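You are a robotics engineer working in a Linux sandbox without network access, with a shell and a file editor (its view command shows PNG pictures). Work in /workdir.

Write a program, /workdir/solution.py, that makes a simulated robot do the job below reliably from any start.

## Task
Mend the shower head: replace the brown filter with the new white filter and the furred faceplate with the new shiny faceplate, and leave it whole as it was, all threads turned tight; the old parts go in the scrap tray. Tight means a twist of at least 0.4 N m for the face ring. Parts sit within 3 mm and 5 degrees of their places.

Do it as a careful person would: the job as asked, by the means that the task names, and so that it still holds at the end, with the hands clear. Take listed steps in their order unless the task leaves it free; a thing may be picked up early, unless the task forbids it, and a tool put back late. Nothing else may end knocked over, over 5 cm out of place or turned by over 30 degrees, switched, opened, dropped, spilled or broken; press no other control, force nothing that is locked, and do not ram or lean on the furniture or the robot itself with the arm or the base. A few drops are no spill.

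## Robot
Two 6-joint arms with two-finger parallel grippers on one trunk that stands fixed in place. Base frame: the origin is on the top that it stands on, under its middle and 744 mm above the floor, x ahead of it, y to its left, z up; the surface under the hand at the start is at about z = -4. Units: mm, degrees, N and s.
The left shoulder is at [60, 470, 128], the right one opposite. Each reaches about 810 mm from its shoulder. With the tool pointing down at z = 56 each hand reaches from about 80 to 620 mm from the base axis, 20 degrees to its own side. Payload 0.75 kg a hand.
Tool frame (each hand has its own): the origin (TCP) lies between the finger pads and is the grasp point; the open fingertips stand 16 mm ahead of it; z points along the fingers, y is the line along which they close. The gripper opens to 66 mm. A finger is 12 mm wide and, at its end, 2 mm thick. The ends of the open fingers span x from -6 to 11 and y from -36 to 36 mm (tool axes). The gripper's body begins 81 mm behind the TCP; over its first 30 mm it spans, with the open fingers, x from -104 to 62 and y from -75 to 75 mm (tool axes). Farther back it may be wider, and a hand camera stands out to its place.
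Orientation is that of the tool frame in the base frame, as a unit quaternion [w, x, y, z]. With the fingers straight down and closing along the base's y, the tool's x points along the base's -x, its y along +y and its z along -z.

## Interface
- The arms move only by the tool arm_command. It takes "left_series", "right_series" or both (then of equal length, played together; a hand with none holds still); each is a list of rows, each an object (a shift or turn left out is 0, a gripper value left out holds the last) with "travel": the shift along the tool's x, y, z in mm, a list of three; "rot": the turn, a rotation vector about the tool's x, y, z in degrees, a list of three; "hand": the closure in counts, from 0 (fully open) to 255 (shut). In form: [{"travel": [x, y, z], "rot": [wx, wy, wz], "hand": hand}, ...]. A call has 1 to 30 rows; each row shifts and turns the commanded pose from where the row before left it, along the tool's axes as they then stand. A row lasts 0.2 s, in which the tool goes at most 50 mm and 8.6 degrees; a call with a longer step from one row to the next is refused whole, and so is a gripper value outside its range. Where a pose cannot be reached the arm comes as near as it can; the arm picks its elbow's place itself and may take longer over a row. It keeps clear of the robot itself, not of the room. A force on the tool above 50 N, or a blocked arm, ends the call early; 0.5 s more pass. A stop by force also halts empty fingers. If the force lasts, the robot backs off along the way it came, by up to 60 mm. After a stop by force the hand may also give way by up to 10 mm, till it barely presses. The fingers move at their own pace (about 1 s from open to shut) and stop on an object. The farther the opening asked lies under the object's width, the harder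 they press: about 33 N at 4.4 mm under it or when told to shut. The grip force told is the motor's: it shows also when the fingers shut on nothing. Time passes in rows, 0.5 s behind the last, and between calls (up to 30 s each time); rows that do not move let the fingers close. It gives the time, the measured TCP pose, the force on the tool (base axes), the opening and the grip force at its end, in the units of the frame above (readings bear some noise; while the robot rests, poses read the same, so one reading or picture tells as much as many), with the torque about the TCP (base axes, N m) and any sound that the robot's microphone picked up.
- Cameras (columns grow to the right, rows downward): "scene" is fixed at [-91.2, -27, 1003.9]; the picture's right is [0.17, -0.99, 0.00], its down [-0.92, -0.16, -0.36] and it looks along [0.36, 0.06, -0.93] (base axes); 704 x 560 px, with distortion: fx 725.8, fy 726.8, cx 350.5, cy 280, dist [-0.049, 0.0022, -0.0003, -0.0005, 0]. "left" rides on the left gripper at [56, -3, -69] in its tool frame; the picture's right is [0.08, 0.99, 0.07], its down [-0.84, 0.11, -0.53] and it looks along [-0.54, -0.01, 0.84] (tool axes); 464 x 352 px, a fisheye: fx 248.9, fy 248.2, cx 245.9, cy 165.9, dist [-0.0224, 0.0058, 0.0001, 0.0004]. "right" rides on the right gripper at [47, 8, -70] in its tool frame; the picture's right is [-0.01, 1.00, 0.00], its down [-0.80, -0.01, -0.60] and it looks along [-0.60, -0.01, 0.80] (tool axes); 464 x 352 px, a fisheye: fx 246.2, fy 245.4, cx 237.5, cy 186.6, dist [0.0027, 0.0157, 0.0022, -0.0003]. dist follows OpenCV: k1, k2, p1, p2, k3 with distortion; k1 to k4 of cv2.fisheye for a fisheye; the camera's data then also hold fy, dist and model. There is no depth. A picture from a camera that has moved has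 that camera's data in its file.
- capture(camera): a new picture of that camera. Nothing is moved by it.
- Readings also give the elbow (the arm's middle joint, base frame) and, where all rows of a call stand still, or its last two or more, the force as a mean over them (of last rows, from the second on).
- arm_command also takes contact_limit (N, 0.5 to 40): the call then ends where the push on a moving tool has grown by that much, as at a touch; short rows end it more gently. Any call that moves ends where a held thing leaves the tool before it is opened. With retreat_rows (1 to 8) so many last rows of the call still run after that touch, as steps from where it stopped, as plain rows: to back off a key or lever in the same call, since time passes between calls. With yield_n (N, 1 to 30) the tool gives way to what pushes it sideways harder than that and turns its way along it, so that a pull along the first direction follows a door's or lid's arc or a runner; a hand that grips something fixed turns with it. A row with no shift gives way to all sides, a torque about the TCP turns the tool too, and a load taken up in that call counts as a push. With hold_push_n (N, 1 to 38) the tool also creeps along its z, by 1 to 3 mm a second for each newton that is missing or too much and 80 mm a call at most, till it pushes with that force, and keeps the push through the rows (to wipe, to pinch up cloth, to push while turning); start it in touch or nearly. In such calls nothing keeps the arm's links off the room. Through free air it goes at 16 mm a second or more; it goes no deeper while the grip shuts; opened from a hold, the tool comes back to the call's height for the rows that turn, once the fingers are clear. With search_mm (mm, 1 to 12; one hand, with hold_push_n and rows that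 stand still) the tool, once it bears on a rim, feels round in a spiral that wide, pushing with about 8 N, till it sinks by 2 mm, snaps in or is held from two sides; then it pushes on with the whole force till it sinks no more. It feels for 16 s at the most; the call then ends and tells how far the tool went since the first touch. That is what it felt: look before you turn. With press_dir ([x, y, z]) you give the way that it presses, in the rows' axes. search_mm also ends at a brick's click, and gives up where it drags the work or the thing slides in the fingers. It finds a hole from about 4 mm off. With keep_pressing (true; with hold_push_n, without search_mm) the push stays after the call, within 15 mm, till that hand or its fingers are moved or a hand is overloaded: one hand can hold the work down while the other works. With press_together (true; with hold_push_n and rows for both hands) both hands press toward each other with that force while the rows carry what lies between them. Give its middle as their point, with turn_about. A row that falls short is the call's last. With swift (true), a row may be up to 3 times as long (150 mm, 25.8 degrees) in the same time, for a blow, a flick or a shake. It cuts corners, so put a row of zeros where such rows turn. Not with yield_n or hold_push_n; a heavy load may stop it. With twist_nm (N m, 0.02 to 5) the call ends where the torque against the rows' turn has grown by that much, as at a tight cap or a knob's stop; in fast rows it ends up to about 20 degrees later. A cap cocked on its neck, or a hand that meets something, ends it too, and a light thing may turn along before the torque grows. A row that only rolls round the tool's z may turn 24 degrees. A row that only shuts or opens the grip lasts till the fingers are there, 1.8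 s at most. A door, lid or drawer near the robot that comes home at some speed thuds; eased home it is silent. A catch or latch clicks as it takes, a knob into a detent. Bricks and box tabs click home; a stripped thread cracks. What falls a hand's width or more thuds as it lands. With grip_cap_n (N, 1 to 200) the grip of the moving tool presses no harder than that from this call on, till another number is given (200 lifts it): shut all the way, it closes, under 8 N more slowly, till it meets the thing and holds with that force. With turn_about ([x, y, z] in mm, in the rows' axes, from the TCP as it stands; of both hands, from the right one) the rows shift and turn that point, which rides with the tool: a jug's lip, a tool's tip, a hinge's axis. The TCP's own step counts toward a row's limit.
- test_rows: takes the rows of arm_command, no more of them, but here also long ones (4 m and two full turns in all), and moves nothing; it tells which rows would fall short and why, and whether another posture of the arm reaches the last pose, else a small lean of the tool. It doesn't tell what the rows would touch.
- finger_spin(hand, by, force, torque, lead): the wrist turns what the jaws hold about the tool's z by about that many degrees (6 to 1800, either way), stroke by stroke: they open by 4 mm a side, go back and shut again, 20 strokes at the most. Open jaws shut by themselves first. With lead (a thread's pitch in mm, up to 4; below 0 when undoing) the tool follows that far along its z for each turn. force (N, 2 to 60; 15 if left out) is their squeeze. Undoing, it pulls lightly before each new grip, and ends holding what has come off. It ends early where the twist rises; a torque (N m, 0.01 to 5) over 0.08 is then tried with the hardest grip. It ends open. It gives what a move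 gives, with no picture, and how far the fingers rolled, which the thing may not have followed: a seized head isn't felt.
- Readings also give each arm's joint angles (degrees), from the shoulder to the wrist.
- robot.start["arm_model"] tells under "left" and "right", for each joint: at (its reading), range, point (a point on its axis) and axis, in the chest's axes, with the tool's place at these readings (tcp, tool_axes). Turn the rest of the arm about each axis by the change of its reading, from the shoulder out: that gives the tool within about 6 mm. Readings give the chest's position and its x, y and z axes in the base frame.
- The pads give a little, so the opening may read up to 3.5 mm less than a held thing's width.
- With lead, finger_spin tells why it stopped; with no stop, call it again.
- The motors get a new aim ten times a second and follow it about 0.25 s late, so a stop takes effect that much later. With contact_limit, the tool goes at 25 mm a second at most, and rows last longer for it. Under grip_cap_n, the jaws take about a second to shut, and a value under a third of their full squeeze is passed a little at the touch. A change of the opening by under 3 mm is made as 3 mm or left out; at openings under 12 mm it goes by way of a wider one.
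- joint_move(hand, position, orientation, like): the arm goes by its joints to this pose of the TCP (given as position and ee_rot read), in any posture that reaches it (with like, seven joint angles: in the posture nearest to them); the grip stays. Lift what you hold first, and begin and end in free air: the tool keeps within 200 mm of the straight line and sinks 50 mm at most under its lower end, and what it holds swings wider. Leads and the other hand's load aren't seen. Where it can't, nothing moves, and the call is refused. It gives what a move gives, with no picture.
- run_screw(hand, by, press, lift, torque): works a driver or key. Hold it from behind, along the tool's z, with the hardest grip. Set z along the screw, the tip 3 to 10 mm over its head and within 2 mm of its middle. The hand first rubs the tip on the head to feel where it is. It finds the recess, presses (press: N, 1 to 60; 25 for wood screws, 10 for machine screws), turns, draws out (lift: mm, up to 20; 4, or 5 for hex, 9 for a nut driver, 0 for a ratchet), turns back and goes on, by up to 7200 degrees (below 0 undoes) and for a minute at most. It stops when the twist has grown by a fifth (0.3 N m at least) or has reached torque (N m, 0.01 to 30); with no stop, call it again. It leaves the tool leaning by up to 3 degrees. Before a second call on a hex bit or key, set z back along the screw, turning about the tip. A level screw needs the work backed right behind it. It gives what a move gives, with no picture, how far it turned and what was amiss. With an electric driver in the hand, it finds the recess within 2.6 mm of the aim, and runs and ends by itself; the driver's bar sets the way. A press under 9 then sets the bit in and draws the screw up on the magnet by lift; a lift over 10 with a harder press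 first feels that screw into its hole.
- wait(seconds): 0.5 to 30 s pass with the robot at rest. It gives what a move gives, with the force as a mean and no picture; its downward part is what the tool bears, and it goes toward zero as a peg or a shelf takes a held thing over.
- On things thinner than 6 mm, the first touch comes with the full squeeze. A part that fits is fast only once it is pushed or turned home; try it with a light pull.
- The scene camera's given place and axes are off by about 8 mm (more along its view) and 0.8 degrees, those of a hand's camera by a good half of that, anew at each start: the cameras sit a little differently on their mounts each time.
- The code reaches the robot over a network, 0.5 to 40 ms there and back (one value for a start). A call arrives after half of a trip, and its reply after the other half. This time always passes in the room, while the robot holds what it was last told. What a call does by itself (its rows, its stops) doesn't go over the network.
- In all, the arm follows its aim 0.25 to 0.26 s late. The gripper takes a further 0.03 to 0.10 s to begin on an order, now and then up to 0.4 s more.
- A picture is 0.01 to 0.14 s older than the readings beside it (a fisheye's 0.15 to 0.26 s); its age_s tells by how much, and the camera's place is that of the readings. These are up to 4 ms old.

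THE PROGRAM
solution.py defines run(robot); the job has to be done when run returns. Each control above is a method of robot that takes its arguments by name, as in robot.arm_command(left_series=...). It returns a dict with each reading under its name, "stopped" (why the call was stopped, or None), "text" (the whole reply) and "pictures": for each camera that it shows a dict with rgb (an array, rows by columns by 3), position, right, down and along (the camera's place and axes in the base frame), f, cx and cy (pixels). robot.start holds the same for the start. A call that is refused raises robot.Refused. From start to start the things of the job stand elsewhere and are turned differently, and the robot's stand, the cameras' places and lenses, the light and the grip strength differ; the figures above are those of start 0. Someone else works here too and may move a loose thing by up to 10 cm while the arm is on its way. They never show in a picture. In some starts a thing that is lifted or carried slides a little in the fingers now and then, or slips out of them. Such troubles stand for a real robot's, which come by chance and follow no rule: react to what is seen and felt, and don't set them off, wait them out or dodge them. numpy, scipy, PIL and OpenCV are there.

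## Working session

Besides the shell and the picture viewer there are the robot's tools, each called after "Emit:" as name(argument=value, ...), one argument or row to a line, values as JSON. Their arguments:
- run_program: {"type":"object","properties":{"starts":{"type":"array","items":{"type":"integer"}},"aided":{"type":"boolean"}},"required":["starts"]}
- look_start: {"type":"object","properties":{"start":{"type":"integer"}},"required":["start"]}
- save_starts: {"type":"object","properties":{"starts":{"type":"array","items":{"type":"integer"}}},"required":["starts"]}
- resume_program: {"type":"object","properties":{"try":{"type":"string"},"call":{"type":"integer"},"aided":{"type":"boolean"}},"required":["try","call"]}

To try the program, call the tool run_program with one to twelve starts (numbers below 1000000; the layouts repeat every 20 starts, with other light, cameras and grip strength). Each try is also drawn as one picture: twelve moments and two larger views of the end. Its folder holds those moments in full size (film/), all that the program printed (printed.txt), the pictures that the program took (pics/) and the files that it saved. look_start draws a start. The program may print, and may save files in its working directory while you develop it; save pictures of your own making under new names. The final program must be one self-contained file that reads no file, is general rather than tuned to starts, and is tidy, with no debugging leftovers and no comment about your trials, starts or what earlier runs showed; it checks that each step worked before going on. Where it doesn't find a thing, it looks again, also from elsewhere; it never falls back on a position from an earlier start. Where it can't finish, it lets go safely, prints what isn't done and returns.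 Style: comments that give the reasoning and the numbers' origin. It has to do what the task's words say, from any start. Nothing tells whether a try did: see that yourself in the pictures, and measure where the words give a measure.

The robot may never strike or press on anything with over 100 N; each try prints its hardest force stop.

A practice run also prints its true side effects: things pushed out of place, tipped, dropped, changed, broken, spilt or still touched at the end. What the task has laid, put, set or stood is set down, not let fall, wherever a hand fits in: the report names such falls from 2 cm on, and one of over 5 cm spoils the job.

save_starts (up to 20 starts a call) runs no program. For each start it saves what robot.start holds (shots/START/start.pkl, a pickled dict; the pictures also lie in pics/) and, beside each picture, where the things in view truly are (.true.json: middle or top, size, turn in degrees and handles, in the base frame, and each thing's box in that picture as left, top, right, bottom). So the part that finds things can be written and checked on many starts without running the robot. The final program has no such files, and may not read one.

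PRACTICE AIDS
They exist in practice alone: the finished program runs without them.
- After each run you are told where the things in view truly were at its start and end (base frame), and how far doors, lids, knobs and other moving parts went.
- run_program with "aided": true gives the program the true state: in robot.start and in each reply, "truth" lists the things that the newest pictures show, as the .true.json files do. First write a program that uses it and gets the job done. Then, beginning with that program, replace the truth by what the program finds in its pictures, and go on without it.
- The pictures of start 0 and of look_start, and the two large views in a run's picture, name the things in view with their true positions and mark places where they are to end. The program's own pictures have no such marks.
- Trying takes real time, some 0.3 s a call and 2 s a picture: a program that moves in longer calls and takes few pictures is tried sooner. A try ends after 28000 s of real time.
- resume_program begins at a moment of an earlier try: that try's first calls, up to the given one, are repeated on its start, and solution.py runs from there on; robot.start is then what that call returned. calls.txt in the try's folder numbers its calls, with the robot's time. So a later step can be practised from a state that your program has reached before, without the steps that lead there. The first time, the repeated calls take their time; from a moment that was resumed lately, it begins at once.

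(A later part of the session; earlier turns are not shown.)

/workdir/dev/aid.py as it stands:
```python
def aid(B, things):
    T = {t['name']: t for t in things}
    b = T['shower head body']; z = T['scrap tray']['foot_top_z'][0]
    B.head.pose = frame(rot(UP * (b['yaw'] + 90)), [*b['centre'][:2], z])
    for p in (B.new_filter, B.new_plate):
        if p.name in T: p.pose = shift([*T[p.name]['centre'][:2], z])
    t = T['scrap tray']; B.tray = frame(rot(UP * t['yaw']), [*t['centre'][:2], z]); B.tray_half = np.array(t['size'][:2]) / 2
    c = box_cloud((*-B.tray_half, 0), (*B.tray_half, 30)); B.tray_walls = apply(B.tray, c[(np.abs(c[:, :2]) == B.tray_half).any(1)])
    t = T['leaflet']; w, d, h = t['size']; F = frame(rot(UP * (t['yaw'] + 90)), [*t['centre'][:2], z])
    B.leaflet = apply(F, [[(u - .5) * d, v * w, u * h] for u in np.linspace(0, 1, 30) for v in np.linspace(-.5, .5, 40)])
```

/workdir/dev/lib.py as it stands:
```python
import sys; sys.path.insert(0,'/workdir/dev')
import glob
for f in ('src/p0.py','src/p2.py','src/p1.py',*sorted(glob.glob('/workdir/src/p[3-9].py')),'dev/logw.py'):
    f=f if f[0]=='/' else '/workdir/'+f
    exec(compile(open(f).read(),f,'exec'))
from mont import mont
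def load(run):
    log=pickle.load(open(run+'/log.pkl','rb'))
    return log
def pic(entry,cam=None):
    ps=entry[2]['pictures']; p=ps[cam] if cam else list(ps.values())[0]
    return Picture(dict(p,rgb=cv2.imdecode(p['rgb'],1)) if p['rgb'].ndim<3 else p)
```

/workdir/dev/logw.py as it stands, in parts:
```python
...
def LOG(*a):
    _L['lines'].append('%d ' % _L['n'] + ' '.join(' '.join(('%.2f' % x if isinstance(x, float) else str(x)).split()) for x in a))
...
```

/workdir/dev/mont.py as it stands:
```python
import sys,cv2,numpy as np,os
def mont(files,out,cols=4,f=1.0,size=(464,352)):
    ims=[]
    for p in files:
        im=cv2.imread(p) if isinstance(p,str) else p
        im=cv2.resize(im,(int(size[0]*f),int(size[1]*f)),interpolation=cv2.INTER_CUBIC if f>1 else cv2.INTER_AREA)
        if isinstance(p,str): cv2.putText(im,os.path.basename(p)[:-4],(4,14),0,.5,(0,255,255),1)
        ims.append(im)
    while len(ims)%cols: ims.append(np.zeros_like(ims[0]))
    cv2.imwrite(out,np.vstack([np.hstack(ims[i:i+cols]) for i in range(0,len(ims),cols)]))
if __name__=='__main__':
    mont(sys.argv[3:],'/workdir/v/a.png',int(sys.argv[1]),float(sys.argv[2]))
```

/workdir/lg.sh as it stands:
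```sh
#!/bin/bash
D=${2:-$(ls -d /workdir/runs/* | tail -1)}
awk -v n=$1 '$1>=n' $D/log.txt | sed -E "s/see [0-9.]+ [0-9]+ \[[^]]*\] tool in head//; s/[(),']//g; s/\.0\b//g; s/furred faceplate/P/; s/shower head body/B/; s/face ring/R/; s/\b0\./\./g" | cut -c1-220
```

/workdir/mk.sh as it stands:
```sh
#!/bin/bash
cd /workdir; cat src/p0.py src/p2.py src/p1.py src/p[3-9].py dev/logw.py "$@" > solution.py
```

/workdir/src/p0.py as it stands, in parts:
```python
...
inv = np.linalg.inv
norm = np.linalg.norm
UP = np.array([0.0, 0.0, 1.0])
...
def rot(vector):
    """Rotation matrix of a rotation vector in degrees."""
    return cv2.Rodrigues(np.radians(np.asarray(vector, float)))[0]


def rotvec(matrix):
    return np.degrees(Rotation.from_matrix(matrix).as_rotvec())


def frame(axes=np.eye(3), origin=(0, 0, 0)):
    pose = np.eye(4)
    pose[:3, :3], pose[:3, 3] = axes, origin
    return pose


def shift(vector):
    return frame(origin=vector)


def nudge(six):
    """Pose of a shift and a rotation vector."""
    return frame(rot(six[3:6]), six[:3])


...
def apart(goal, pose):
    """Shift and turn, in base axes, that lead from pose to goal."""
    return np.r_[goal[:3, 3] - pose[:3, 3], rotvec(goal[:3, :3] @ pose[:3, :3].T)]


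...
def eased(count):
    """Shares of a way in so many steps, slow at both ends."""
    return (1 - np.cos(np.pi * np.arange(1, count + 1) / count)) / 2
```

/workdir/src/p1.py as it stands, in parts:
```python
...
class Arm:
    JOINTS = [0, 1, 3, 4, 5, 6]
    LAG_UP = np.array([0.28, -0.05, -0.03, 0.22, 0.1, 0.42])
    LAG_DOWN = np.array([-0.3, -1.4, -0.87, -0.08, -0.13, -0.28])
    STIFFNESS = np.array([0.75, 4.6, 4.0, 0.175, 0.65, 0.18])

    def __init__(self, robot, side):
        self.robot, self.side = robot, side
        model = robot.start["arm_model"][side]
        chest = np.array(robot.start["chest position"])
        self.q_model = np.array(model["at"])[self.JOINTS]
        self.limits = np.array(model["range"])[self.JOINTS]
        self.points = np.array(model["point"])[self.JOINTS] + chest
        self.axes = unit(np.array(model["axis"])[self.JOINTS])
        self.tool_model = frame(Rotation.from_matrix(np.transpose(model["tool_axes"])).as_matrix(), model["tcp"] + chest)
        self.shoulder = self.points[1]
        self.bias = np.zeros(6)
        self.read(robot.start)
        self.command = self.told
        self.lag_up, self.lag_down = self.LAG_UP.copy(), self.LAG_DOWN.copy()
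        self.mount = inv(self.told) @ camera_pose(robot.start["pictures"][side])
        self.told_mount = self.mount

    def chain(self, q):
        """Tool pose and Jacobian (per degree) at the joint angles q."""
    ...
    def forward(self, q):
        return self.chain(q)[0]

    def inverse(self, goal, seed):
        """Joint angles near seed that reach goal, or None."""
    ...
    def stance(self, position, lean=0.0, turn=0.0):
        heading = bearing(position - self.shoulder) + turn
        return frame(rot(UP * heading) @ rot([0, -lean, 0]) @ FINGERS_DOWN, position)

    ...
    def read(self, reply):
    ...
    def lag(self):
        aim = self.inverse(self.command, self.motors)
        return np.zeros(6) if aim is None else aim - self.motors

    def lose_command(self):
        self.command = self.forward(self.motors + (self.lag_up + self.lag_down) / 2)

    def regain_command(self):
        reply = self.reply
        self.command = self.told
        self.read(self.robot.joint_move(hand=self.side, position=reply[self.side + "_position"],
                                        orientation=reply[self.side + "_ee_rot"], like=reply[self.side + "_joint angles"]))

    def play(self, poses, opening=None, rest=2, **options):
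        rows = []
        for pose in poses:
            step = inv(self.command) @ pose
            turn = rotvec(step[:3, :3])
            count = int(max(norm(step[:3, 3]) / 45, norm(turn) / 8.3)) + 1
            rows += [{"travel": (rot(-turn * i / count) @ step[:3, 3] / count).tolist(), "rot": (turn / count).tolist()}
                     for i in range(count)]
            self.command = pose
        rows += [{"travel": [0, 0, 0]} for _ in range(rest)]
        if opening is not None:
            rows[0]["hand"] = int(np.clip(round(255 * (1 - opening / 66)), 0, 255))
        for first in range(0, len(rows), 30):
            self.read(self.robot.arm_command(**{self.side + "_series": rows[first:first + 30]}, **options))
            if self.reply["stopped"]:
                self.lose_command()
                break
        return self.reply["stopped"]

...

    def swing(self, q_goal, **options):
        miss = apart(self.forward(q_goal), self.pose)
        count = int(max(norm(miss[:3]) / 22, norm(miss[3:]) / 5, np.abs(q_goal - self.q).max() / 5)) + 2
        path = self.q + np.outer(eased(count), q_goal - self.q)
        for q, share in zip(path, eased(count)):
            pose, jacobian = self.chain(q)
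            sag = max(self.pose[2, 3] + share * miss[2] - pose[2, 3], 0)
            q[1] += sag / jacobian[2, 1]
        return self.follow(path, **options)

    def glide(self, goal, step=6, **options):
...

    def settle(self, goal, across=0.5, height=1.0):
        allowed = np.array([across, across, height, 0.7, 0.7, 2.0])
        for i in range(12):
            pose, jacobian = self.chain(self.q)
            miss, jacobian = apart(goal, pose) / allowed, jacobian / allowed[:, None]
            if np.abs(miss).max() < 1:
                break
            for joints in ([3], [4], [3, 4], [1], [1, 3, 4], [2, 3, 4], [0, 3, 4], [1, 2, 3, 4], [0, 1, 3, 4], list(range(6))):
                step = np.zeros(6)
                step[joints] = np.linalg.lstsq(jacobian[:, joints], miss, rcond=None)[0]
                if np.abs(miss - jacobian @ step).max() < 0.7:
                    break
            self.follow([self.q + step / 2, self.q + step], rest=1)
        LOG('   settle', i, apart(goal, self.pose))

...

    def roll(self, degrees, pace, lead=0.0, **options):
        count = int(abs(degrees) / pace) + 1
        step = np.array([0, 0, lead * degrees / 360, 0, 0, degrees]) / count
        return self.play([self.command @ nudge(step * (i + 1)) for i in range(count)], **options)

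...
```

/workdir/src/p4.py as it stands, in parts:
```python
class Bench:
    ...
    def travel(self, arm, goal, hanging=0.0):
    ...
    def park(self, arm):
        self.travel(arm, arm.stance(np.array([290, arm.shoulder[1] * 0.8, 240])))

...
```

```bash
cd /workdir && ./lg.sh 0; python3 dev/mont.py 4 1 $(ls runs/008_start0/fit_* | tail -22 | awk 'NR%2==0') runs/008_start0/film/$(ls runs/008_start0/film | tail -1)
```

```text
6 fingers right .97 [ 5.66 1.06 -6.09 .01 .02 .07]
23 calib [.88 .91 .94 .91 .98 .98 .95] [-.82 .02 -.22 2.62 -.38 1.45] [279.35 58.2 -3.74] .964
25 fingers left 1.00 [-2.29 -5.98 -1.54 -.11 .06 .06]
40 calib [.93 .95 .91 .95 .96 .97 .94] [-1.02 -.45 .09 1.71 1.03 .01] [278.74 56.96 -1.44] .965
46 settle 0 [-.04 .47 .62 -.04 -.09 .34]
48 closed 54.10 54.91
62 breakaway [[-.06 -.08 -.13 -.24 -.3 -.31 -.27 -.24 -.21 -.25 -.21 -.18 -.16 -.14] [ .4 .4 .4 .5 .9 .9 .4 .7 .6 .5 .6 .7 .3 .2 ]]
64 undo 86.09 -.17 [ 2.42 -5.96 2.06]
65 truth [R [278 56 87] -136 0 B [278 55 45] -93 0]
72 settle 3 [ .18 .28 .6 .02 -.24 -.16]
74 closed 55.20 54.91
76 undo 87.73 -.18 [ 1.67 -3.83 .64]
77 truth [R [278 56 89] -177 1 B [278 55 45] -93 0]
85 settle 4 [-.39 -.55 -.29 -.25 -.01 .36]
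87 closed 54.80 54.91
89 undo 89.07 -.16 [-1.47 2.74 7.75]
90 truth [R [279 55 90] 142 1 B [278 55 45] -93 1]
102 settle 8 [-.3 -.14 1. .12 -.02 .83]
104 closed 54.10 54.91
106 undo 90.72 -.13 [ 1.48 -3.25 1.35]
107 truth [R [278 56 92] 99 0 B [278 55 45] -93 0]
123 settle 11 [-.54 1.72 -.87 1.11 .34 .35]
125 closed 55.40 54.91
127 undo 92.06 -.12 [ .88 -1.86 .06]
128 truth [R [278 56 93] 58 2 B [278 55 45] -94 1]
130 stand .90 64 [ 1.28 .03 -.18]
130 see P 1.00 27 [-.4 1.31 -.35 .08 -.04]
130 trial [-.8 .07 2.09 .25 .31 .16]
131 truth [R [277 57 96] 58 1 B [278 55 45] -94 0]
136 see R .92 46 [ .37 -.69 -.15 -.08 1.7 ]
136 in hand [-2.13 -.16 19.42] [-.19 1.87] 55.40
138 see R .94 47 [-.12 .07 .26 .19 .24]
138 in hand [-2. -.2 19.16] [-.49 1.93] 55.40
140 see R .94 47 [ .03 -. -.03 .02 -.16]
140 in hand [-2.02 -.17 19.19] [-.41 1.8 ] 55.40
153 settle 11 [-1.88 2.84 2.04 .37 .17 1.1 ]
154 see R .94 47 [ .01 -.01 -.02 .01 -.12]
154 in hand [-2.04 -.17 19.21] [-.34 1.7 ] 55.40
155 down [ 2.35 -1.81 -.96 -.3 -.34 -.81] [ .55 -.77 11.51]
156 truth [R [302 187 4] -89 0 B [278 55 45] -94 0]
157 pressed [ 2.45 -1.73 -1.04 -.36 -.19 -.82] [-5.5 5.16 19. ]
158 truth [R [302 187 4] -89 0 B [278 55 45] -94 0]
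162 plan P 4.53 left .00
166 stand .99 87 [-.02 -.28 .12]
166 see P .77 62 [ .21 -.43 -.5 . -.02]
168 stand .96 85 [ .05 -.23 .09]
168 see P .72 58 [ .12 -.15 -.07 . -.02]
170 stand .95 84 [ .16 -.14 -.03]
170 see P .68 55 [ .21 -.08 -.28 .01 .01]
174 settle 3 [ .08 .37 .31 .37 -.14 .37]
176 closed 39.80 40.15
180 see P .88 49 [ .38 .59 .46 .98 -.59]
180 in hand [ 1.04 .17 22.76] [-1.45 -.24] 39.80
182 see P .84 47 [-.09 -.02 -.04 .58 .4 ]
182 in hand [ 1. .09 22.79] [-1.87 .33] 39.80
184 see P .75 42 [-.12 -.2 -.12 -.28 .25]
184 in hand [ .77 .04 22.92] [-1.52 .48] 39.80
194 settle 9 [-.22 -.32 .14 -.28 .04 1.69]
195 see P .67 37 [ .01 -.17 -.13 .25 -.1 ]
195 in hand [ .62 .11 23.05] [-1.8 .47] 39.80
196 down [ .68 -2.39 2.04 -.37 -.12 -1. ] [ .28 -1.63 4.93]
197 truth [P [120 160 10] -140 2 B [278 55 45] -95 0]
198 pressed [ .7 -2.49 1.93 -.46 -.19 -.93] [-.49 .28 8.08]
199 truth [P [120 160 10] -140 2 B [278 55 45] -95 0]
203 pull plan 11.49 right 78 0 25 left 20 0 23
207 settle 1 [-.31 .11 .18 -.02 .03 -.03]
210 hold 45.90 [ .22 -.02 -.09 .08 .01 -.04] [-1.74 -3.78 1.57]
211 truth [B [278 55 45] -95 0]
212 hold 10 [ .2 .33 -.09 -.53 .21 -.09] [-.33 -.47 13.97] [.45 -.2 -.04]
213 truth [B [278 55 45] -95 0]
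214 hold 20 [ .63 .43 .11 -1.86 .83 -.15] [-1.06 -4.05 26.46] [.71 -.4 .1]
215 truth [B [279 55 45] -95 1]
219 stand .67 38 [-.21 .01 -.23]
219 see brown filter .57 24 [-.9 2.73 .13 -.02 -. ]
221 stand .66 39 [-.17 .04 -.25]
221 see brown filter .55 23 [ .3 .44 .25 -.02 -.01]
221 Traceback most recent call last: File "solution.py" line 1029 in run try: mainrobot ~~~~^^^^^^^ File "solution.py" line 1049 in main B.mend ~~~~~~^^ File "solution.py" line 946 in mend self.scrap_filter ~~~~~~~~~~~~~
```

View /workdir/v/a.png

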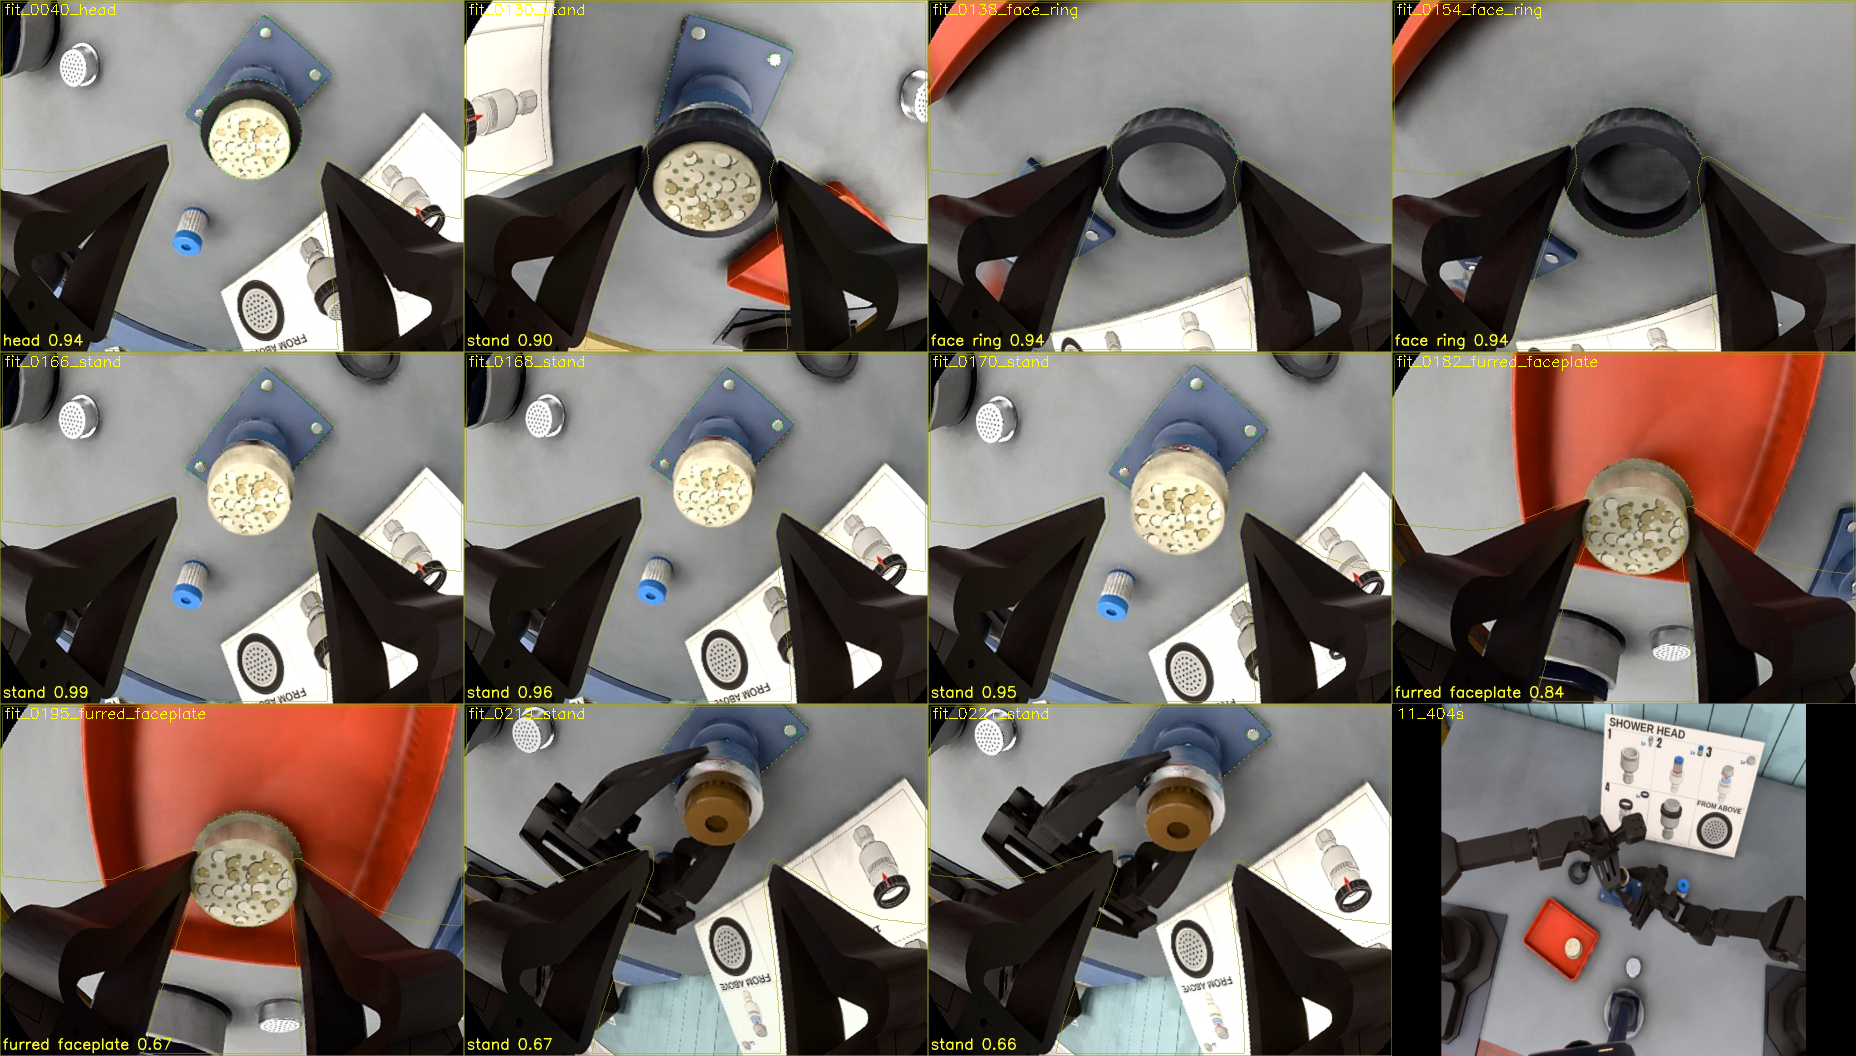

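```bash
cd /workdir && cat > dev/joints.py <<'E'
exec(open('/workdir/dev/lib.py').read())
import types
def joints(run,side):
    log=load(run); a=Arm(types.SimpleNamespace(start=log[0][2]),side); out=[]
    for n,(name,kw,r) in enumerate(log):
        if name=='joint_move' and kw['hand']==side: a.command=a.told
        if name=='arm_command' and side+'_series' in kw:
            if r['stopped']: break
            before=a.motors; cs=[]
            for row in kw[side+'_series']:
                a.command=a.command@nudge([*row.get('travel',[0,0,0]),*row.get('rot',[0,0,0])]); cs.append(a.inverse(a.command,cs[-1] if cs else a.motors))
            a.read(r); out.append((n,before,a.motors,np.array(cs)))
    return out
if __name__=='__main__':
    for n,b,m,cs in joints(sys.argv[1],sys.argv[2]):
        if int(sys.argv[3])<=n<=int(sys.argv[4]): print(n,len(cs),'moved',' '.join('%5.2f'%v for v in (m-b)[:5]),' lag',' '.join('%5.2f'%v for v in (cs[-1]-m)[:5]))
E
python3 dev/joints.py runs/008_start0 left 135 198
```

```text
135 5 moved -0.31 -0.60  0.77  0.19 -0.15  lag  0.38 -2.10 -0.84 -0.55  1.38
137 13 moved  1.25  7.90 11.10 -2.26 -19.04  lag  0.72 -1.44 -0.34 -0.74  1.36
139 6 moved  0.47  2.18  1.39 -1.09 -3.69  lag  0.80 -1.67 -0.02 -0.64  1.16
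141 4 moved -0.24 -0.02  0.84  0.50 -0.24  lag  0.17 -2.44 -0.35 -0.02  1.77
142 3 moved -0.09 -0.35 -0.52  0.77  0.97  lag  0.24 -2.83 -0.97 -0.36  1.38
143 3 moved  0.07 -0.26 -0.04 -0.15 -0.93  lag  0.10 -2.96 -0.22 -0.50  1.10
144 3 moved -0.07 -0.08  0.01 -0.25  0.17  lag  0.21 -2.70 -0.38 -0.53  1.86
145 3 moved -0.04 -0.00 -0.05  0.61  0.72  lag  0.18 -2.51 -0.16 -0.35  1.61
146 3 moved -0.04 -0.00  0.02 -0.64  0.50  lag  0.68 -2.32 -0.34 -0.63  1.29
147 3 moved  0.51  0.03  0.01 -0.88 -0.85  lag  0.53 -2.17 -0.50 -0.20  1.06
148 3 moved -0.04  0.02 -0.03  0.08  0.11  lag  0.49 -2.00 -0.62 -0.22  1.43
149 3 moved -0.02 -0.02  0.02  0.21  0.56  lag  0.44 -1.79 -0.80 -0.37  1.29
150 3 moved  0.04  0.08 -0.04  0.16 -1.01  lag  0.33 -1.69 -0.78 -0.46  1.39
151 3 moved -0.02  0.14  0.01 -0.38  0.51  lag  0.28 -1.64 -0.83 -0.43  1.75
152 3 moved  0.00  0.29 -0.10  0.35  0.84  lag  0.21 -1.74 -0.72 -0.17  1.19
153 3 moved -0.11 -0.05  0.09  0.09 -1.65  lag  0.26 -2.28 -0.12 -0.57  1.14
155 5 moved -0.06  0.60  0.50 -0.27 -1.15  lag  0.25 -1.13  0.05 -0.49  1.20
157 6 moved -0.10  0.03 -0.04  0.21  0.05  lag  0.25 -0.44 -0.09 -0.17  0.67
160 5 moved -0.10 -0.08  0.08  0.19 -0.47  lag  0.25 -1.24 -0.78 -0.20  0.99
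161 3 moved  0.07  0.31 -0.04 -0.09 -0.37  lag  0.19 -1.55 -0.74 -0.11  1.35
162 8 moved  0.00 -2.50 -1.99  0.56  4.22  lag  0.14 -2.57 -1.15 -0.34  1.52
163 3 moved -0.00  0.03 -0.10  0.07  0.17  lag  0.15 -2.61 -1.04 -0.40  1.35
164 11 moved -0.18 -8.36 -10.92  0.62 19.45  lag  0.32 -2.13 -1.67 -0.31  1.23
165 9 moved 11.85 18.63 -26.14  1.24  9.11  lag  0.56 -0.77 -2.32 -0.29  1.74
167 5 moved  0.17  0.02 -1.43 -0.45  1.56  lag  0.54 -1.00 -1.98 -0.25  1.29
169 8 moved  0.10  0.69  3.60  0.21 -4.56  lag -0.09 -1.01 -0.97 -0.06  1.31
171 7 moved -0.17  0.93  2.50  0.04 -3.34  lag -0.03 -1.13 -1.13 -0.37  1.49
172 3 moved  0.03 -0.23  0.27 -0.14  0.18  lag  0.02 -2.20 -1.45 -0.17  1.28
173 3 moved  0.00  0.13 -0.72  0.17  0.63  lag  0.09 -2.12 -1.65 -0.27  0.99
174 3 moved -0.08 -0.20  0.08  0.10 -0.62  lag  0.25 -2.11 -1.57 -0.53  1.19
175 7 moved  0.04 -0.13 -0.01 -0.35 -0.19  lag  0.21 -1.98 -1.56 -0.19  1.38
176 6 moved -0.00  0.01 -0.04  0.02  0.29  lag  0.21 -1.99 -1.52 -0.21  1.09
177 8 moved  0.01 -0.42 -2.09  0.02  3.18  lag  0.43 -2.14 -2.36 -0.17  1.74
178 5 moved  0.04 -0.87 -3.98  0.10  5.20  lag  0.31 -2.12 -2.19 -0.21  1.38
179 13 moved 16.34 -30.20 39.62  0.09 -10.95  lag  1.03 -1.10 -1.66 -0.41  1.87
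181 14 moved  0.36  9.09 11.64  1.26 -21.03  lag  0.71 -0.88 -0.97 -0.24  1.51
183 7 moved -0.54  2.22  1.87 -0.58 -4.78  lag  0.48 -1.07 -0.78 -0.43  1.56
185 4 moved  0.29  0.32  0.06 -0.66 -0.04  lag  0.81 -1.19 -0.77 -0.35  1.67
186 3 moved -0.01 -0.04  0.07  1.29  0.17  lag  0.73 -1.31 -1.01 -0.38  1.61
187 3 moved  0.02 -0.03  0.02  0.02 -0.25  lag  0.62 -1.43 -1.20 -0.85  1.52
188 3 moved -0.03  0.02  0.01 -0.47 -0.25  lag  0.57 -1.47 -1.38 -0.88  1.75
189 3 moved  0.00  0.00  0.00  0.00 -0.00  lag  0.48 -1.45 -1.42 -0.82  2.04
190 3 moved -0.03  0.06 -0.09 -0.01  0.29  lag  0.41 -1.51 -1.33 -0.75  2.03
191 3 moved -0.09  0.02 -0.05 -0.62  0.37  lag  0.84 -1.47 -1.37 -0.56  1.80
192 3 moved  0.35 -0.03  0.09  0.69 -0.29  lag  0.79 -1.42 -1.52 -0.32  1.60
193 3 moved  0.09 -0.03 -0.01 -0.27 -0.13  lag  0.61 -1.42 -1.42 -0.55  1.71
194 3 moved -0.02  0.02 -0.05 -0.49  0.32  lag  0.54 -1.47 -1.37 -0.48  1.53
196 6 moved -0.01  0.73  0.24  0.07 -1.62  lag  0.59 -0.96 -0.65 -0.63  1.33
198 6 moved  0.03 -0.03  0.07 -0.07 -0.15  lag  0.24 -0.65 -0.75 -0.00  1.65
```

```bash
cd /workdir && python3 dev/joints.py runs/008_start0 left 0 135 | awk 'NR%3==0' ; python3 - <<'E'
import pickle
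log=pickle.load(open('/workdir/runs/008_start0/log.pkl','rb'))
print(log[64][2]['text']); print(log[64][1]['left_series'][0])
E
```

```text
28 20 moved  1.13  0.43  5.89 -1.82 -7.18  lag  0.30 -0.53 -0.70  0.05  0.39
33 20 moved -0.17 -9.67 15.60  0.51 -21.16  lag -0.13 -1.74  0.05 -0.07 -0.32
39 8 moved -7.35 14.01 -16.42  0.05  3.12  lag -0.28 -0.50 -0.76  0.03 -0.29
43 6 moved -0.06  0.08  2.91  0.06 -2.90  lag  0.34 -0.32 -0.50  0.17  0.26
46 4 moved -0.07 -0.02  0.01  0.00 -0.00  lag -0.24 -1.53  0.05 -0.05 -0.10
49 4 moved  0.00  0.01 -0.01 -0.00  0.01  lag -0.24 -1.49 -0.02  0.03  0.00
52 4 moved -0.00 -0.01  0.01 -0.00  0.01  lag -0.23 -1.51  0.01  0.05 -0.05
55 4 moved  0.00  0.01 -0.02 -0.01  0.03  lag -0.24 -1.41 -0.16  0.07  0.13
58 4 moved  0.00  0.01 -0.03 -0.01  0.04  lag -0.21 -1.22 -0.43  0.01  0.43
61 4 moved  0.02  0.02  0.03 -0.01 -0.03  lag -0.24 -1.26 -0.43  0.03  0.42
64 11 moved  0.01 -0.08  0.06  0.10 -0.11  lag -0.15 -1.20 -0.51 -0.07  0.41
68 30 moved -0.03  0.31 -0.54  0.12  0.08  lag  0.21 -0.82 -0.64  0.00  0.42
71 3 moved -0.01  0.00 -0.05  0.19 -0.27  lag  0.06 -1.85 -0.49 -0.23 -0.15
74 7 moved -0.01  0.03 -0.04  0.00  0.02  lag -0.01 -1.74 -0.62 -0.06 -0.02
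78 3 moved  0.00  0.00 -0.00 -0.00  0.00  lag -0.05 -1.65 -0.78  0.06  0.18
81 7 moved  0.00  0.05 -0.07  0.01  0.13  lag  0.20 -0.98 -0.77 -0.11  0.32
84 3 moved -0.03 -0.45 -0.00  0.53  0.16  lag  0.01 -1.96 -0.53 -0.23  0.69
87 7 moved  0.02 -0.03  0.06 -0.00 -0.02  lag -0.04 -0.49 -0.67 -0.13  0.61
91 3 moved -0.03  0.02 -0.01  0.07 -0.16  lag  0.03 -0.67 -0.48 -0.04  0.91
94 7 moved -0.01 -0.04  0.06  0.02  0.08  lag  0.23 -1.67 -0.86 -0.24  0.80
97 3 moved -0.02 -0.59  0.00 -0.25  0.65  lag  0.03 -1.95 -1.46 -0.45  1.22
100 3 moved -0.04 -0.01  0.02 -0.06  0.96  lag  0.01 -1.49 -1.14 -0.51  0.93
103 8 moved  0.01 -0.03  0.04 -0.00 -0.02  lag -0.10 -1.79 -0.84 -0.22  0.74
106 13 moved  0.07 -0.06  0.02  0.07  0.12  lag  0.02 -1.64 -1.11 -0.28  0.89
110 30 moved -0.04  0.13 -0.20  0.04  0.15  lag  0.37 -0.98 -1.50 -0.37  1.42
113 3 moved  0.01 -0.61  0.02 -0.33  0.57  lag  0.19 -2.16 -1.19 -0.50  1.25
116 3 moved -0.12 -0.00  0.04  0.16 -1.08  lag  0.11 -1.75 -0.92 -0.46  0.92
119 3 moved  0.04  0.00  0.02 -0.35 -1.10  lag  0.30 -1.48 -0.80 -0.24  0.94
122 3 moved -0.04  0.07 -0.16  0.77 -1.49  lag  0.23 -2.21 -1.25 -0.38  0.75
125 7 moved -0.01  0.01 -0.02 -0.00  0.01  lag  0.19 -2.03 -1.24 -0.49  1.25
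129 5 moved  0.05 -0.01 -0.41  0.13  0.74  lag  0.11 -2.44 -1.82 -0.46  1.17
134 30 moved -12.94 -17.43 24.76  0.66 -7.32  lag  0.30 -2.32 -0.59 -0.36  1.34
clock: 123.7
left_position: [278.4, 52.9, 96.3]
left_ee_rot: [-0.01, 0.742, -0.67, 0.012]
left_wrist_force: [3.2, -6.5, 1.4]
left_mean force: [2.42, -5.96, 2.06]
left_torque: [0.08, 0.06, -0.17]
left_grip_width: 54.1
left_finger_force: 31.9
left_joint angles: [63.0, 24.5, 0.0, 80.9, -1.7, 73.7, 159.3]
left_elbow: [141.0, 311.0, 376.1]
right_position: [287.8, -382.1, 242.7]
right_ee_rot: [0.009, -0.213, 0.977, -0.023]
right_wrist_force: [4.5, 3.7, 3.4]
right_mean force: [4.42, 2.91, 3.07]
right_torque: [0.04, 0.09, -0.04]
right_grip_width: 66.0
right_finger_force: 0.1
right_joint angles: [23.4, -22.0, 0.0, 109.4, -2.8, 92.2, -1.3]
right_elbow: [8.0, -492.9, 428.9]
left joints allow a turn about the tool's z of: [330.0, -10.0]
chest position: [-0.0, 0.1, 128.1]
chest axes: [[1.0, 0.0, 0.0], [0.0, 1.0, 0.0], [0.0, 0.0, 1.0]]
{'travel': [0.0, 1.4210854715202004e-14, -0.04206759893766332], 'rot': [1.561038151102258e-16, 8.06976228101074e-17, -7.8461538461538565]}
```

```bash
cd /workdir && cat > dev/e6.py <<'E'
def main(robot):
    B = Bench(robot); aid(B, robot.truth.values()); a = B.left
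    for name, row in (('z.04', dict(travel=[0,0,.04])), ('z.08', dict(travel=[0,0,.08])), ('z.14', dict(travel=[0,0,.14])), ('roll z.04', dict(travel=[0,0,.04], rot=[0,0,2])), ('roll z.14', dict(travel=[0,0,.14], rot=[0,0,2])),
                      ('rx.014', dict(rot=[.014,0,0])), ('rx.04', dict(rot=[.04,0,0])),('rz.14', dict(rot=[0,0,.14]))):
        a.regain_command(); B.travel(a, a.stance(np.array([280, 150, 260.])))
        a.play([a.command @ shift([0,0,15])]); p = a.told
        for k in range(8):
            r = dict(row)
            if name.startswith('roll'): r['rot'] = [0, 0, 2 * (-1) ** k]
            a.read(robot.arm_command(left_series=[r] * 30))
        d = inv(p) @ a.told; LOG(name, d[:3, 3] / 240 * 100, rotvec(d[:3, :3]) / 240 * 100)
    # single joints, slow ramps
    for j, step in ((4, .08), (3, .1), (0, .06), (2, .1), (1, .12)):
        a.regain_command(); B.travel(a, a.stance(np.array([280, 100, 160.])))
        c = a.motors + a.lag(); out = []
        for k in [1] * 16 + [-1] * 22:
            c[j] += k * step; m = a.motors; a.play([a.forward(c)], rest=1); out.append(a.motors[j] - m[j])
        LOG('joint', j, step, (np.array(out) * 100).round().astype(int), a.lag()[j])
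E
./mk.sh dev/aid.py dev/e6.py
```

```text
(no output)
```

Emit:
run_program(
  starts=[0],
  aided=true,
)

```text
start 0: the program ran to its end; ended at 628 s after 286 calls; force stops 0; side effects: none; picture: runs/009_start0/film.png
truly, at the start (base frame, mm): white filter middle [301.0, -115.0, 22.0], turned -47.0 degrees; shiny faceplate middle [103.0, -8.0, 6.0], turned 15.0 degrees; face ring middle [278.0, 55.0, 85.0], turned -96.0 degrees; furred faceplate middle [278.0, 55.0, 96.0], turned -96.0 degrees; scrap top [134.0, 196.0, 0.0], turned -113.0 degrees; leaflet middle [515.0, -61.0, 124.0], turned -92.0 degrees; shower head body middle [278.0, 55.0, 45.0], turned -96.0 degrees; scrap tray middle [134.0, 196.0, 10.0], turned -113.0 degrees
truly, at the end (base frame, mm): white filter middle [301.0, -115.0, 22.0], turned -47.0 degrees; shiny faceplate middle [103.0, -8.0, 6.0], turned 15.0 degrees; face ring middle [278.0, 55.0, 85.0], turned -96.0 degrees; furred faceplate middle [278.0, 55.0, 96.0], turned -96.0 degrees; scrap top [134.0, 196.0, 0.0], turned -113.0 degrees; shower head body middle [278.0, 55.0, 45.0], turned -96.0 degrees; scrap tray middle [134.0, 196.0, 10.0], turned -113.0 degrees; leaflet middle [515.0, -61.0, 124.0], turned -92.0 degrees
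```

```bash
cd /workdir && ./lg.sh 0
```

```text
11 z.04 [ .02 -.03 -. ] [-. . -.]
22 z.08 [ .13 -.03 9.96] [ .02 -.06 .04]
33 z.14 [-.17 .37 10.21] [ .04 .08 -.11]
44 roll z.04 [ .78 -.12 -.26] [.09 .06 .32]
55 roll z.14 [-.01 .45 11.29] [. .11 .04]
66 rx.014 [ .72 -1.33 .69] [ 1.03 .11 -.15]
77 rx.04 [ .73 -.61 -.05] [ 3.76 .08 -.1 ]
88 rz.14 [ 1.32 -. .45] [-.22 .1 13.62]
128 joint 4 .08 [ 0 -17 0 5 0 0 38 0 0 0 15 0 55 -1 0 1 0 -12 0 13 0 0 -52 0 0 0 0 0 -26 -11 1 0 -3 -38 0 -1 0 -18] -.12
168 joint 3 .10 [ 0 0 4 0 43 0 4 17 0 -10 42 0 0 36 0 -6 16 0 0 -26 4 0 -4 -10 0 -6 0 -63 0 0 -26 0 -40 0 0 0 0 -21] -.11
207 joint 0 .06 [ 0 5 0 -1 9 0 24 14 0 9 0 8 9 0 6 -6 0 0 2 3 0 0 0 0 -10 -7 -5 -8 0 -9 -6 -10 -5 -4 -1 -2 -9 -16] -.24
247 joint 2 .10 [ 5 7 1 -8 0 0 11 0 24 0 0 28 0 5 22 0 0 2 -5 -10 0 -3 5 -1 -24 -3 -6 0 0 -29 -32 18 4 0 -56 -7 -9 0] -.83
286 joint 1 .12 [ -1 0 56 0 2 15 -1 48 2 0 43 0 2 14 41 0 -3 0 -6 -1 0 2 6 -4 10 0 -9 -50 -13 1 3 -20 -1 0 -17 -35 -10 -1] -1.77
```

```bash
cd /workdir && cat > dev/tq.py <<'E'
__name__='x'
exec(open('/workdir/dev/joints.py').read())
run,side=sys.argv[1:3]; log=load(run); a=Arm(types.SimpleNamespace(start=log[0][2]),side)
for n,b,m,cs in joints(run,side):
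    if int(sys.argv[3])<=n<=int(sys.argv[4]):
        r=log[n][2]; a.read(r); J=a.chain(m)[1]
        tau=-(np.degrees(J[:3]).T@a.force/1000+J[3:].T@np.array(r[side+'_torque']))
        print(n,'lag',cs[-1]-m,'tau',tau)
E
python3 dev/tq.py runs/008_start0 right 204 214
```

```text
204 lag [ 0.13 -0.52 -0.16 -0.4  -0.01  0.46] tau [0.05 1.74 1.62 0.06 0.59 0.1 ]
205 lag [-0.28 -0.36 -0.13  0.06 -0.27 -0.28] tau [ 0.01  1.62  1.61 -0.05  0.54 -0.05]
206 lag [ 0.15 -0.44 -0.83  0.29 -0.6  -0.43] tau [ 0.08  1.38 -0.69 -0.06  0.25 -0.07]
207 lag [ 0.06 -0.64 -0.66  0.26 -0.71 -0.18] tau [ 0.17  0.59 -0.2  -0.09  0.08 -0.09]
209 lag [ 0.05 -0.61 -0.67  0.24 -0.73 -0.17] tau [-0.22  0.65 -0.69  0.03  0.1  -0.04]
210 lag [ 0.01 -0.64 -0.66  0.1  -0.67 -0.15] tau [-0.15  0.61 -0.67  0.04  0.11 -0.02]
212 lag [-0.17  1.07  0.93 -0.07  1.98  0.22] tau [-0.04  8.33  5.4  -0.05  3.18  0.02]
214 lag [-0.08  2.7   1.99  0.09  3.6   0.04] tau [ 0.17 15.47  9.26  0.01  5.71  0.15]
```

```bash
cd /workdir && python3 - <<'E'
s=open('src/p1.py').read()
def between(s,a,b,new):
    i=s.index(a); j=s.index(b,i); return s[:i]+new+s[j:]
s=between(s,"    LAG_UP =","\n    def __init__",'''    STIFFNESS = np.array([0.75, 4.45, 3.75, 0.35, 1.3, 0.18])
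    FRICTION = np.array([0.29, 0.68, 0.42, 0.15, 0.12, 0.35])
    TRUST = np.array([0.3, 0.8, 0.8, 0.2, 0.6, 0.2])
''')
s=s.replace('''        self.read(robot.start)
        self.command = self.told
        self.lag_up, self.lag_down = self.LAG_UP.copy(), self.LAG_DOWN.copy()
''','''        self.sag, self.friction = np.zeros(6), self.FRICTION.copy()
        self.read(robot.start)
        self.command = self.told
''')
s=between(s,"    def lose_command","    def regain_command",'''    def learn_sag(self, since):
        jacobian = self.chain(self.motors)[1]
        torque = -np.degrees(jacobian[:3]).T @ self.force / 1000 - jacobian[3:].T @ self.reply[self.side + "_torque"]
        trust = self.TRUST ** (0.2 if np.abs(self.motors - since)[1:5].max() > 10 else 1)
        self.sag += trust * (self.lag() - torque / self.STIFFNESS - self.sag)

''')
s=between(s,"    def play","    def swing",'''    def play(self, poses, opening=None, rest=3, **options):
        rows, before = [], self.motors
        for pose in poses:
            way = apart(pose, self.command)
            for remaining in range(int(max(norm(way[:3]) / 45, norm(way[3:]) / 8.3)) + 1, 0, -1):
                step = inv(self.command) @ pose
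                travel, turn = (step[:3, 3] / remaining).round(1), (rotvec(step[:3, :3]) / remaining).round(2)
                rows.append({"travel": travel.tolist(), "rot": turn.tolist()})
                self.command = self.command @ frame(rot(turn), travel)
        rows += [{"travel": [0, 0, 0]} for _ in range(rest)]
        if opening is not None:
            rows[0]["hand"] = int(np.clip(round(255 * (1 - opening / 66)), 0, 255))
        for chunk in np.array_split(rows, (len(rows) + 29) // 30):
            self.read(self.robot.arm_command(**{self.side + "_series": list(chunk)}, **options))
            if self.reply["stopped"]:
                self.command = self.told
                break
        self.learn_sag(before)
        return self.reply["stopped"]

    def follow(self, path, free=True, boost=0.0):
        aim, sense, run, poses = self.q, np.zeros(6), np.zeros(6), []
        sag = self.sag.copy()
        for q in path:
            move = np.where(np.abs(q - aim) > 0.03, q - aim, 0)
            run = np.where(move * sense < 0, 0, run) + np.abs(move)
            aim, sense = aim + move, np.where(move, np.sign(move), sense)
            poses.append(self.forward(aim - self.bias + sag + sense * (self.friction + boost)))
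        stopped = self.play(poses + [poses[-1]] * 2 + [self.forward(aim - self.bias + sag)])
        if free and not stopped:
            short = (aim - self.q + sag - self.sag) * sense * (run > 1) * (run < 12)
            self.friction = np.maximum(self.friction + 0.2 * np.clip(short, -0.3, 0.3), 0.05)
        return stopped

''')
s=between(s,"    def settle","    def roll",'''    def settle(self, goal, across=0.5, height=1.0, tries=16):
        allowed, boost = np.array([across, across, height, 1.0, 1.0, 3.0]), np.zeros(6)

        def worst(miss):
            return max(norm(miss[:2]), np.abs(miss[2:]).max())

        for i in range(tries):
            before = self.q
            pose, jacobian = self.chain(before)
            miss, jacobian = apart(goal, pose) / allowed, jacobian / allowed[:, None]
            if worst(miss) < 1:
                break
            for joints in ([0], [4], [1], [0, 4], [3, 4], [0, 1, 4], [0, 2, 4], [0, 1, 2, 4], list(range(6))):
                step = np.zeros(6)
                step[joints] = np.linalg.lstsq(jacobian[:, joints], miss, rcond=None)[0]
                if worst(miss - jacobian @ step) < 0.75:
                    break
            self.follow([before + step], boost=boost)
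            boost = np.where(np.abs(self.q - before) < 0.03, np.minimum(boost + 0.06 * (step != 0), 0.3), boost / 2)
        LOG('   settle', i, apart(goal, self.pose))

    def sink(self, depth):
        step = np.eye(6)[1] * -depth / self.chain(self.q)[1][2, 1]
        return self.follow(self.q + np.outer(eased(int(abs(depth) / 2.5) + 2), step), free=False)

    def press(self, newtons):
        torque = -newtons * np.degrees(self.chain(self.q)[1][2]) / 1000
        before, after = self.lag(), self.sag + torque / self.STIFFNESS
        after[1] += self.friction[1] * np.sign(torque[1])
        count = int(2 * np.abs(after - before).max()) + 2
        return self.play([self.forward(self.motors + before + share * (after - before)) for share in eased(count)])

''')
open('src/p1.py','w').write(s)
s=open('dev/joints.py').read()
E
cat > dev/e6.py <<'E'
def main(robot):
    B = Bench(robot); aid(B, robot.truth.values()); a = B.left; rng = np.random.default_rng(0)
    for a in B.arms: a.regain_command(); B.park(a)
    for a in B.arms:
        g0 = a.stance(np.array([280, a.shoulder[1] * .12, 160.])); B.travel(a, g0)
        for k in range(6):
            g = shift(rng.normal(0, 3, 3)) @ g0
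            a.glide(shift(UP * 20) @ g); a.glide(g); e = apart(g, a.pose); a.settle(g, .4, 1.5); q = a.q
            a.sink(20); LOG('glide', e[:3], 'sink', apart(a.pose, g)[:3], (a.q - q)[:5])
        LOG(a.sag, a.friction)
        B.park(a)
E
./mk.sh dev/aid.py dev/e6.py
```

```text
(no output)
```

Emit:
run_program(
  starts=[0],
  aided=true,
)

```text
start 0: the program ran to its end; ended at 255 s after 100 calls; force stops 0; side effects: none; picture: runs/010_start0/film.png
truly, at the start (base frame, mm): white filter middle [301.0, -115.0, 22.0], turned -47.0 degrees; shiny faceplate middle [103.0, -8.0, 6.0], turned 15.0 degrees; face ring middle [278.0, 55.0, 85.0], turned -96.0 degrees; furred faceplate middle [278.0, 55.0, 96.0], turned -96.0 degrees; scrap top [134.0, 196.0, 0.0], turned -113.0 degrees; leaflet middle [515.0, -61.0, 124.0], turned -92.0 degrees; shower head body middle [278.0, 55.0, 45.0], turned -96.0 degrees; scrap tray middle [134.0, 196.0, 10.0], turned -113.0 degrees
truly, at the end (base frame, mm): white filter middle [301.0, -115.0, 22.0], turned -47.0 degrees; shiny faceplate middle [103.0, -8.0, 6.0], turned 15.0 degrees; face ring middle [278.0, 55.0, 85.0], turned -96.0 degrees; furred faceplate middle [278.0, 55.0, 96.0], turned -96.0 degrees; scrap top [134.0, 196.0, 0.0], turned -113.0 degrees; scrap tray middle [134.0, 196.0, 10.0], turned -113.0 degrees; shower head body middle [278.0, 55.0, 45.0], turned -96.0 degrees; leaflet middle [515.0, -61.0, 124.0], turned -92.0 degrees
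```

```bash
cd /workdir && ./lg.sh 0
```

```text
12 settle 5 [ .18 -.18 .42 -.1 .06 .01]
13 glide [.68 1.62 1.32] sink [ 1.12 -2.72 -20.32] [ .03 2.39 .05 -.02 -.69]
30 settle 15 [ .11 .3 -.52 -.28 -.24 -.5 ]
31 glide [-1.58 2. -1.21] sink [ .69 -2. -22.58] [ .01 2.69 .19 -. -.46]
36 settle 3 [-.19 -.35 1.19 -.47 -.12 -.15]
37 glide [-.09 2.25 -1.31] sink [ 1.19 -2.15 -19.69] [ .03 2.36 -.17 .03 -.35]
39 settle 0 [-.2 .14 .22 -.1 .06 -.15]
40 glide [-.2 .14 .22] sink [ 1. -1.34 -21.12] [-.04 2.44 .18 .04 -.36]
45 settle 3 [-.17 -.34 -.44 . -. -.15]
46 glide [-1.08 2.96 -3.54] sink [ .68 -.56 -20.66] [ .01 2.63 -.05 -.02 . ]
50 settle 2 [ .1 -.32 .95 -.75 -.35 .17]
51 glide [-2.3 4.48 -4.05] sink [ .3 .42 -23.15] [ . 2.67 .07 -.12 .15]
51 [-.07 -1.16 -.64 .05 -.01 -.16] [.27 .7 .48 .15 .17 .39]
57 settle 1 [-.06 .24 .71 .85 -.29 -.02]
58 glide [-.77 -.96 -4.09] sink [ .67 -.54 -21.21] [-.1 2.32 .28 .04 -.08]
63 settle 3 [ .2 .02 -.25 .24 .28 -.28]
64 glide [-2.3 -1.78 -1.45] sink [ .8 .58 -19.35] [-.03 2.34 .08 -.1 -.1 ]
74 settle 8 [ .11 -.01 1.27 .79 -.2 -.28]
75 glide [-1.09 -1.81 -1.43] sink [ .59 1.01 -23.47] [-.05 2.72 -.03 .08 -.08]
87 settle 10 [ .24 -.06 .56 .24 .28 -.79]
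88 glide [-1.67 -2.26 -1.54] sink [ -.84 -.44 -23.66] [-.02 2.68 .26 .14 .19]
90 settle 0 [ .07 -.21 -.38 -. -. -.02]
91 glide [ .07 -.21 -.38] sink [ .53 1.52 -21.32] [-.04 2.72 -.1 .11 -.01]
97 settle 4 [ .12 -.04 .47 -.28 .24 -.02]
98 glide [1.32 .16 3.57] sink [ .68 1.34 -23.47] [-.03 2.88 -.13 .05 .02]
98 [ .07 -1.13 -.41 .09 -.18 .15] [.29 .76 .51 .15 .08 .35]
```

```bash
cd /workdir && cat > dev/tq.py <<'E'
__name__='x'
exec(open('/workdir/dev/joints.py').read())
run,side=sys.argv[1:3]; log=load(run); a=Arm(types.SimpleNamespace(start=log[0][2]),side)
f=lambda v:' '.join('%5.2f'%x for x in v[[1,2,4]])
for n,b,m,cs in joints(run,side):
    if int(sys.argv[3])<=n<=int(sys.argv[4]):
        r=log[n][2]; a.read(r); J=a.chain(m)[1]
        tau=-(np.degrees(J[:3]).T@a.force/1000+J[3:].T@np.array(r[side+'_torque']))
        print(n,'mv',f(m-b),'| edge',f(cs[-5]-m),'| lag',f(cs[-1]-m),'| tau',f(tau),'| %.2f'%(J[3:].T@np.array(r[side+'_torque']))[4])
E
python3 dev/tq.py runs/010_start0 left 29 51
```

```text
29 mv  0.01 -0.05  0.51 | edge -0.99 -0.53  0.17 | lag -1.00 -0.55 -0.08 | tau -0.44 -0.73 -0.31 | -0.09
30 mv  0.04 -0.04  0.10 | edge -0.95 -0.37  0.31 | lag -0.95 -0.36  0.05 | tau  0.59  1.56  0.93 | 0.08
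31 mv  2.69  0.19 -0.46 | edge -0.62 -0.89  0.08 | lag -1.30 -0.89  0.07 | tau -1.22 -1.94 -0.90 | -0.09
32 mv -3.40 -1.73  2.87 | edge -1.96 -0.91  0.38 | lag -1.27 -0.52  0.11 | tau -0.21  0.69  0.75 | -0.09
33 mv -0.06  3.22 -4.27 | edge -1.86 -0.08 -0.09 | lag -1.15 -0.48  0.24 | tau  0.66  2.67  1.78 | 0.09
34 mv -0.04  0.01 -0.07 | edge -0.38 -1.10  0.19 | lag -1.07 -1.11 -0.06 | tau -1.13 -1.22 -0.49 | 0.10
35 mv  0.40 -0.12  0.58 | edge -0.44 -0.71  0.21 | lag -1.13 -0.72 -0.03 | tau -0.65 -0.98 -0.54 | 0.11
36 mv  0.01  0.00  0.30 | edge -0.98 -0.54  0.36 | lag -0.97 -0.55  0.12 | tau  0.55  1.44  0.84 | 0.08
37 mv  2.36 -0.17 -0.35 | edge -0.29 -0.69  0.10 | lag -0.99 -0.68  0.10 | tau -0.45 -0.90 -0.57 | 0.10
38 mv -2.52 -3.80  4.70 | edge -1.90 -0.78 -0.12 | lag -1.20 -0.36 -0.37 | tau -0.49 -0.50 -0.19 | 0.06
39 mv  0.00  3.59 -4.24 | edge -1.88  0.28 -0.31 | lag -1.16 -0.17 -0.11 | tau  0.42  1.27  0.85 | -0.04
40 mv  2.44  0.18 -0.36 | edge -0.47 -0.65 -0.12 | lag -1.20 -0.64 -0.12 | tau -1.12 -1.50 -0.63 | -0.02
41 mv -2.94 -2.01  2.79 | edge -2.05 -0.79  0.32 | lag -1.32 -0.30  0.21 | tau  0.54  2.49  1.70 | 0.13
42 mv -0.45  3.35 -4.39 | edge -1.69 -0.32  0.05 | lag -0.96 -0.77  0.24 | tau -0.13  0.77  0.77 | -0.11
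43 mv  0.36  0.02  0.70 | edge -0.24 -0.96 -0.08 | lag -0.96 -0.96 -0.21 | tau -1.11 -1.99 -1.09 | 0.07
44 mv -0.06  0.13  0.34 | edge -0.70 -0.68  0.21 | lag -0.72 -0.65  0.07 | tau  0.01 -0.41 -0.41 | 0.10
45 mv  0.03 -0.09 -0.10 | edge -0.77 -0.45  0.01 | lag -0.76 -0.46  0.14 | tau  0.56  0.63  0.15 | 0.10
46 mv  2.63 -0.05  0.00 | edge -0.31 -0.55  0.13 | lag -1.01 -0.58  0.15 | tau  0.22  0.80  0.59 | -0.08
47 mv -2.09 -5.13  4.13 | edge -1.81 -1.07  0.42 | lag -1.10 -0.56  0.27 | tau  0.65  2.64  1.84 | 0.08
48 mv  0.07  3.02 -4.01 | edge -0.46 -0.09 -0.21 | lag -1.16 -0.51 -0.02 | tau  0.01  0.66  0.53 | 0.01
49 mv  0.27 -0.10  0.80 | edge -0.30 -0.68  0.29 | lag -0.99 -0.70  0.17 | tau -0.12 -0.22 -0.16 | 0.07
50 mv  0.35  0.07  0.86 | edge -0.39 -0.75  0.09 | lag -1.10 -0.75 -0.08 | tau -0.81 -1.45 -0.85 | 0.11
51 mv  2.67  0.07  0.15 | edge -0.47 -0.47  0.17 | lag -1.17 -0.47  0.17 | tau  0.21  0.83  0.52 | 0.08
```

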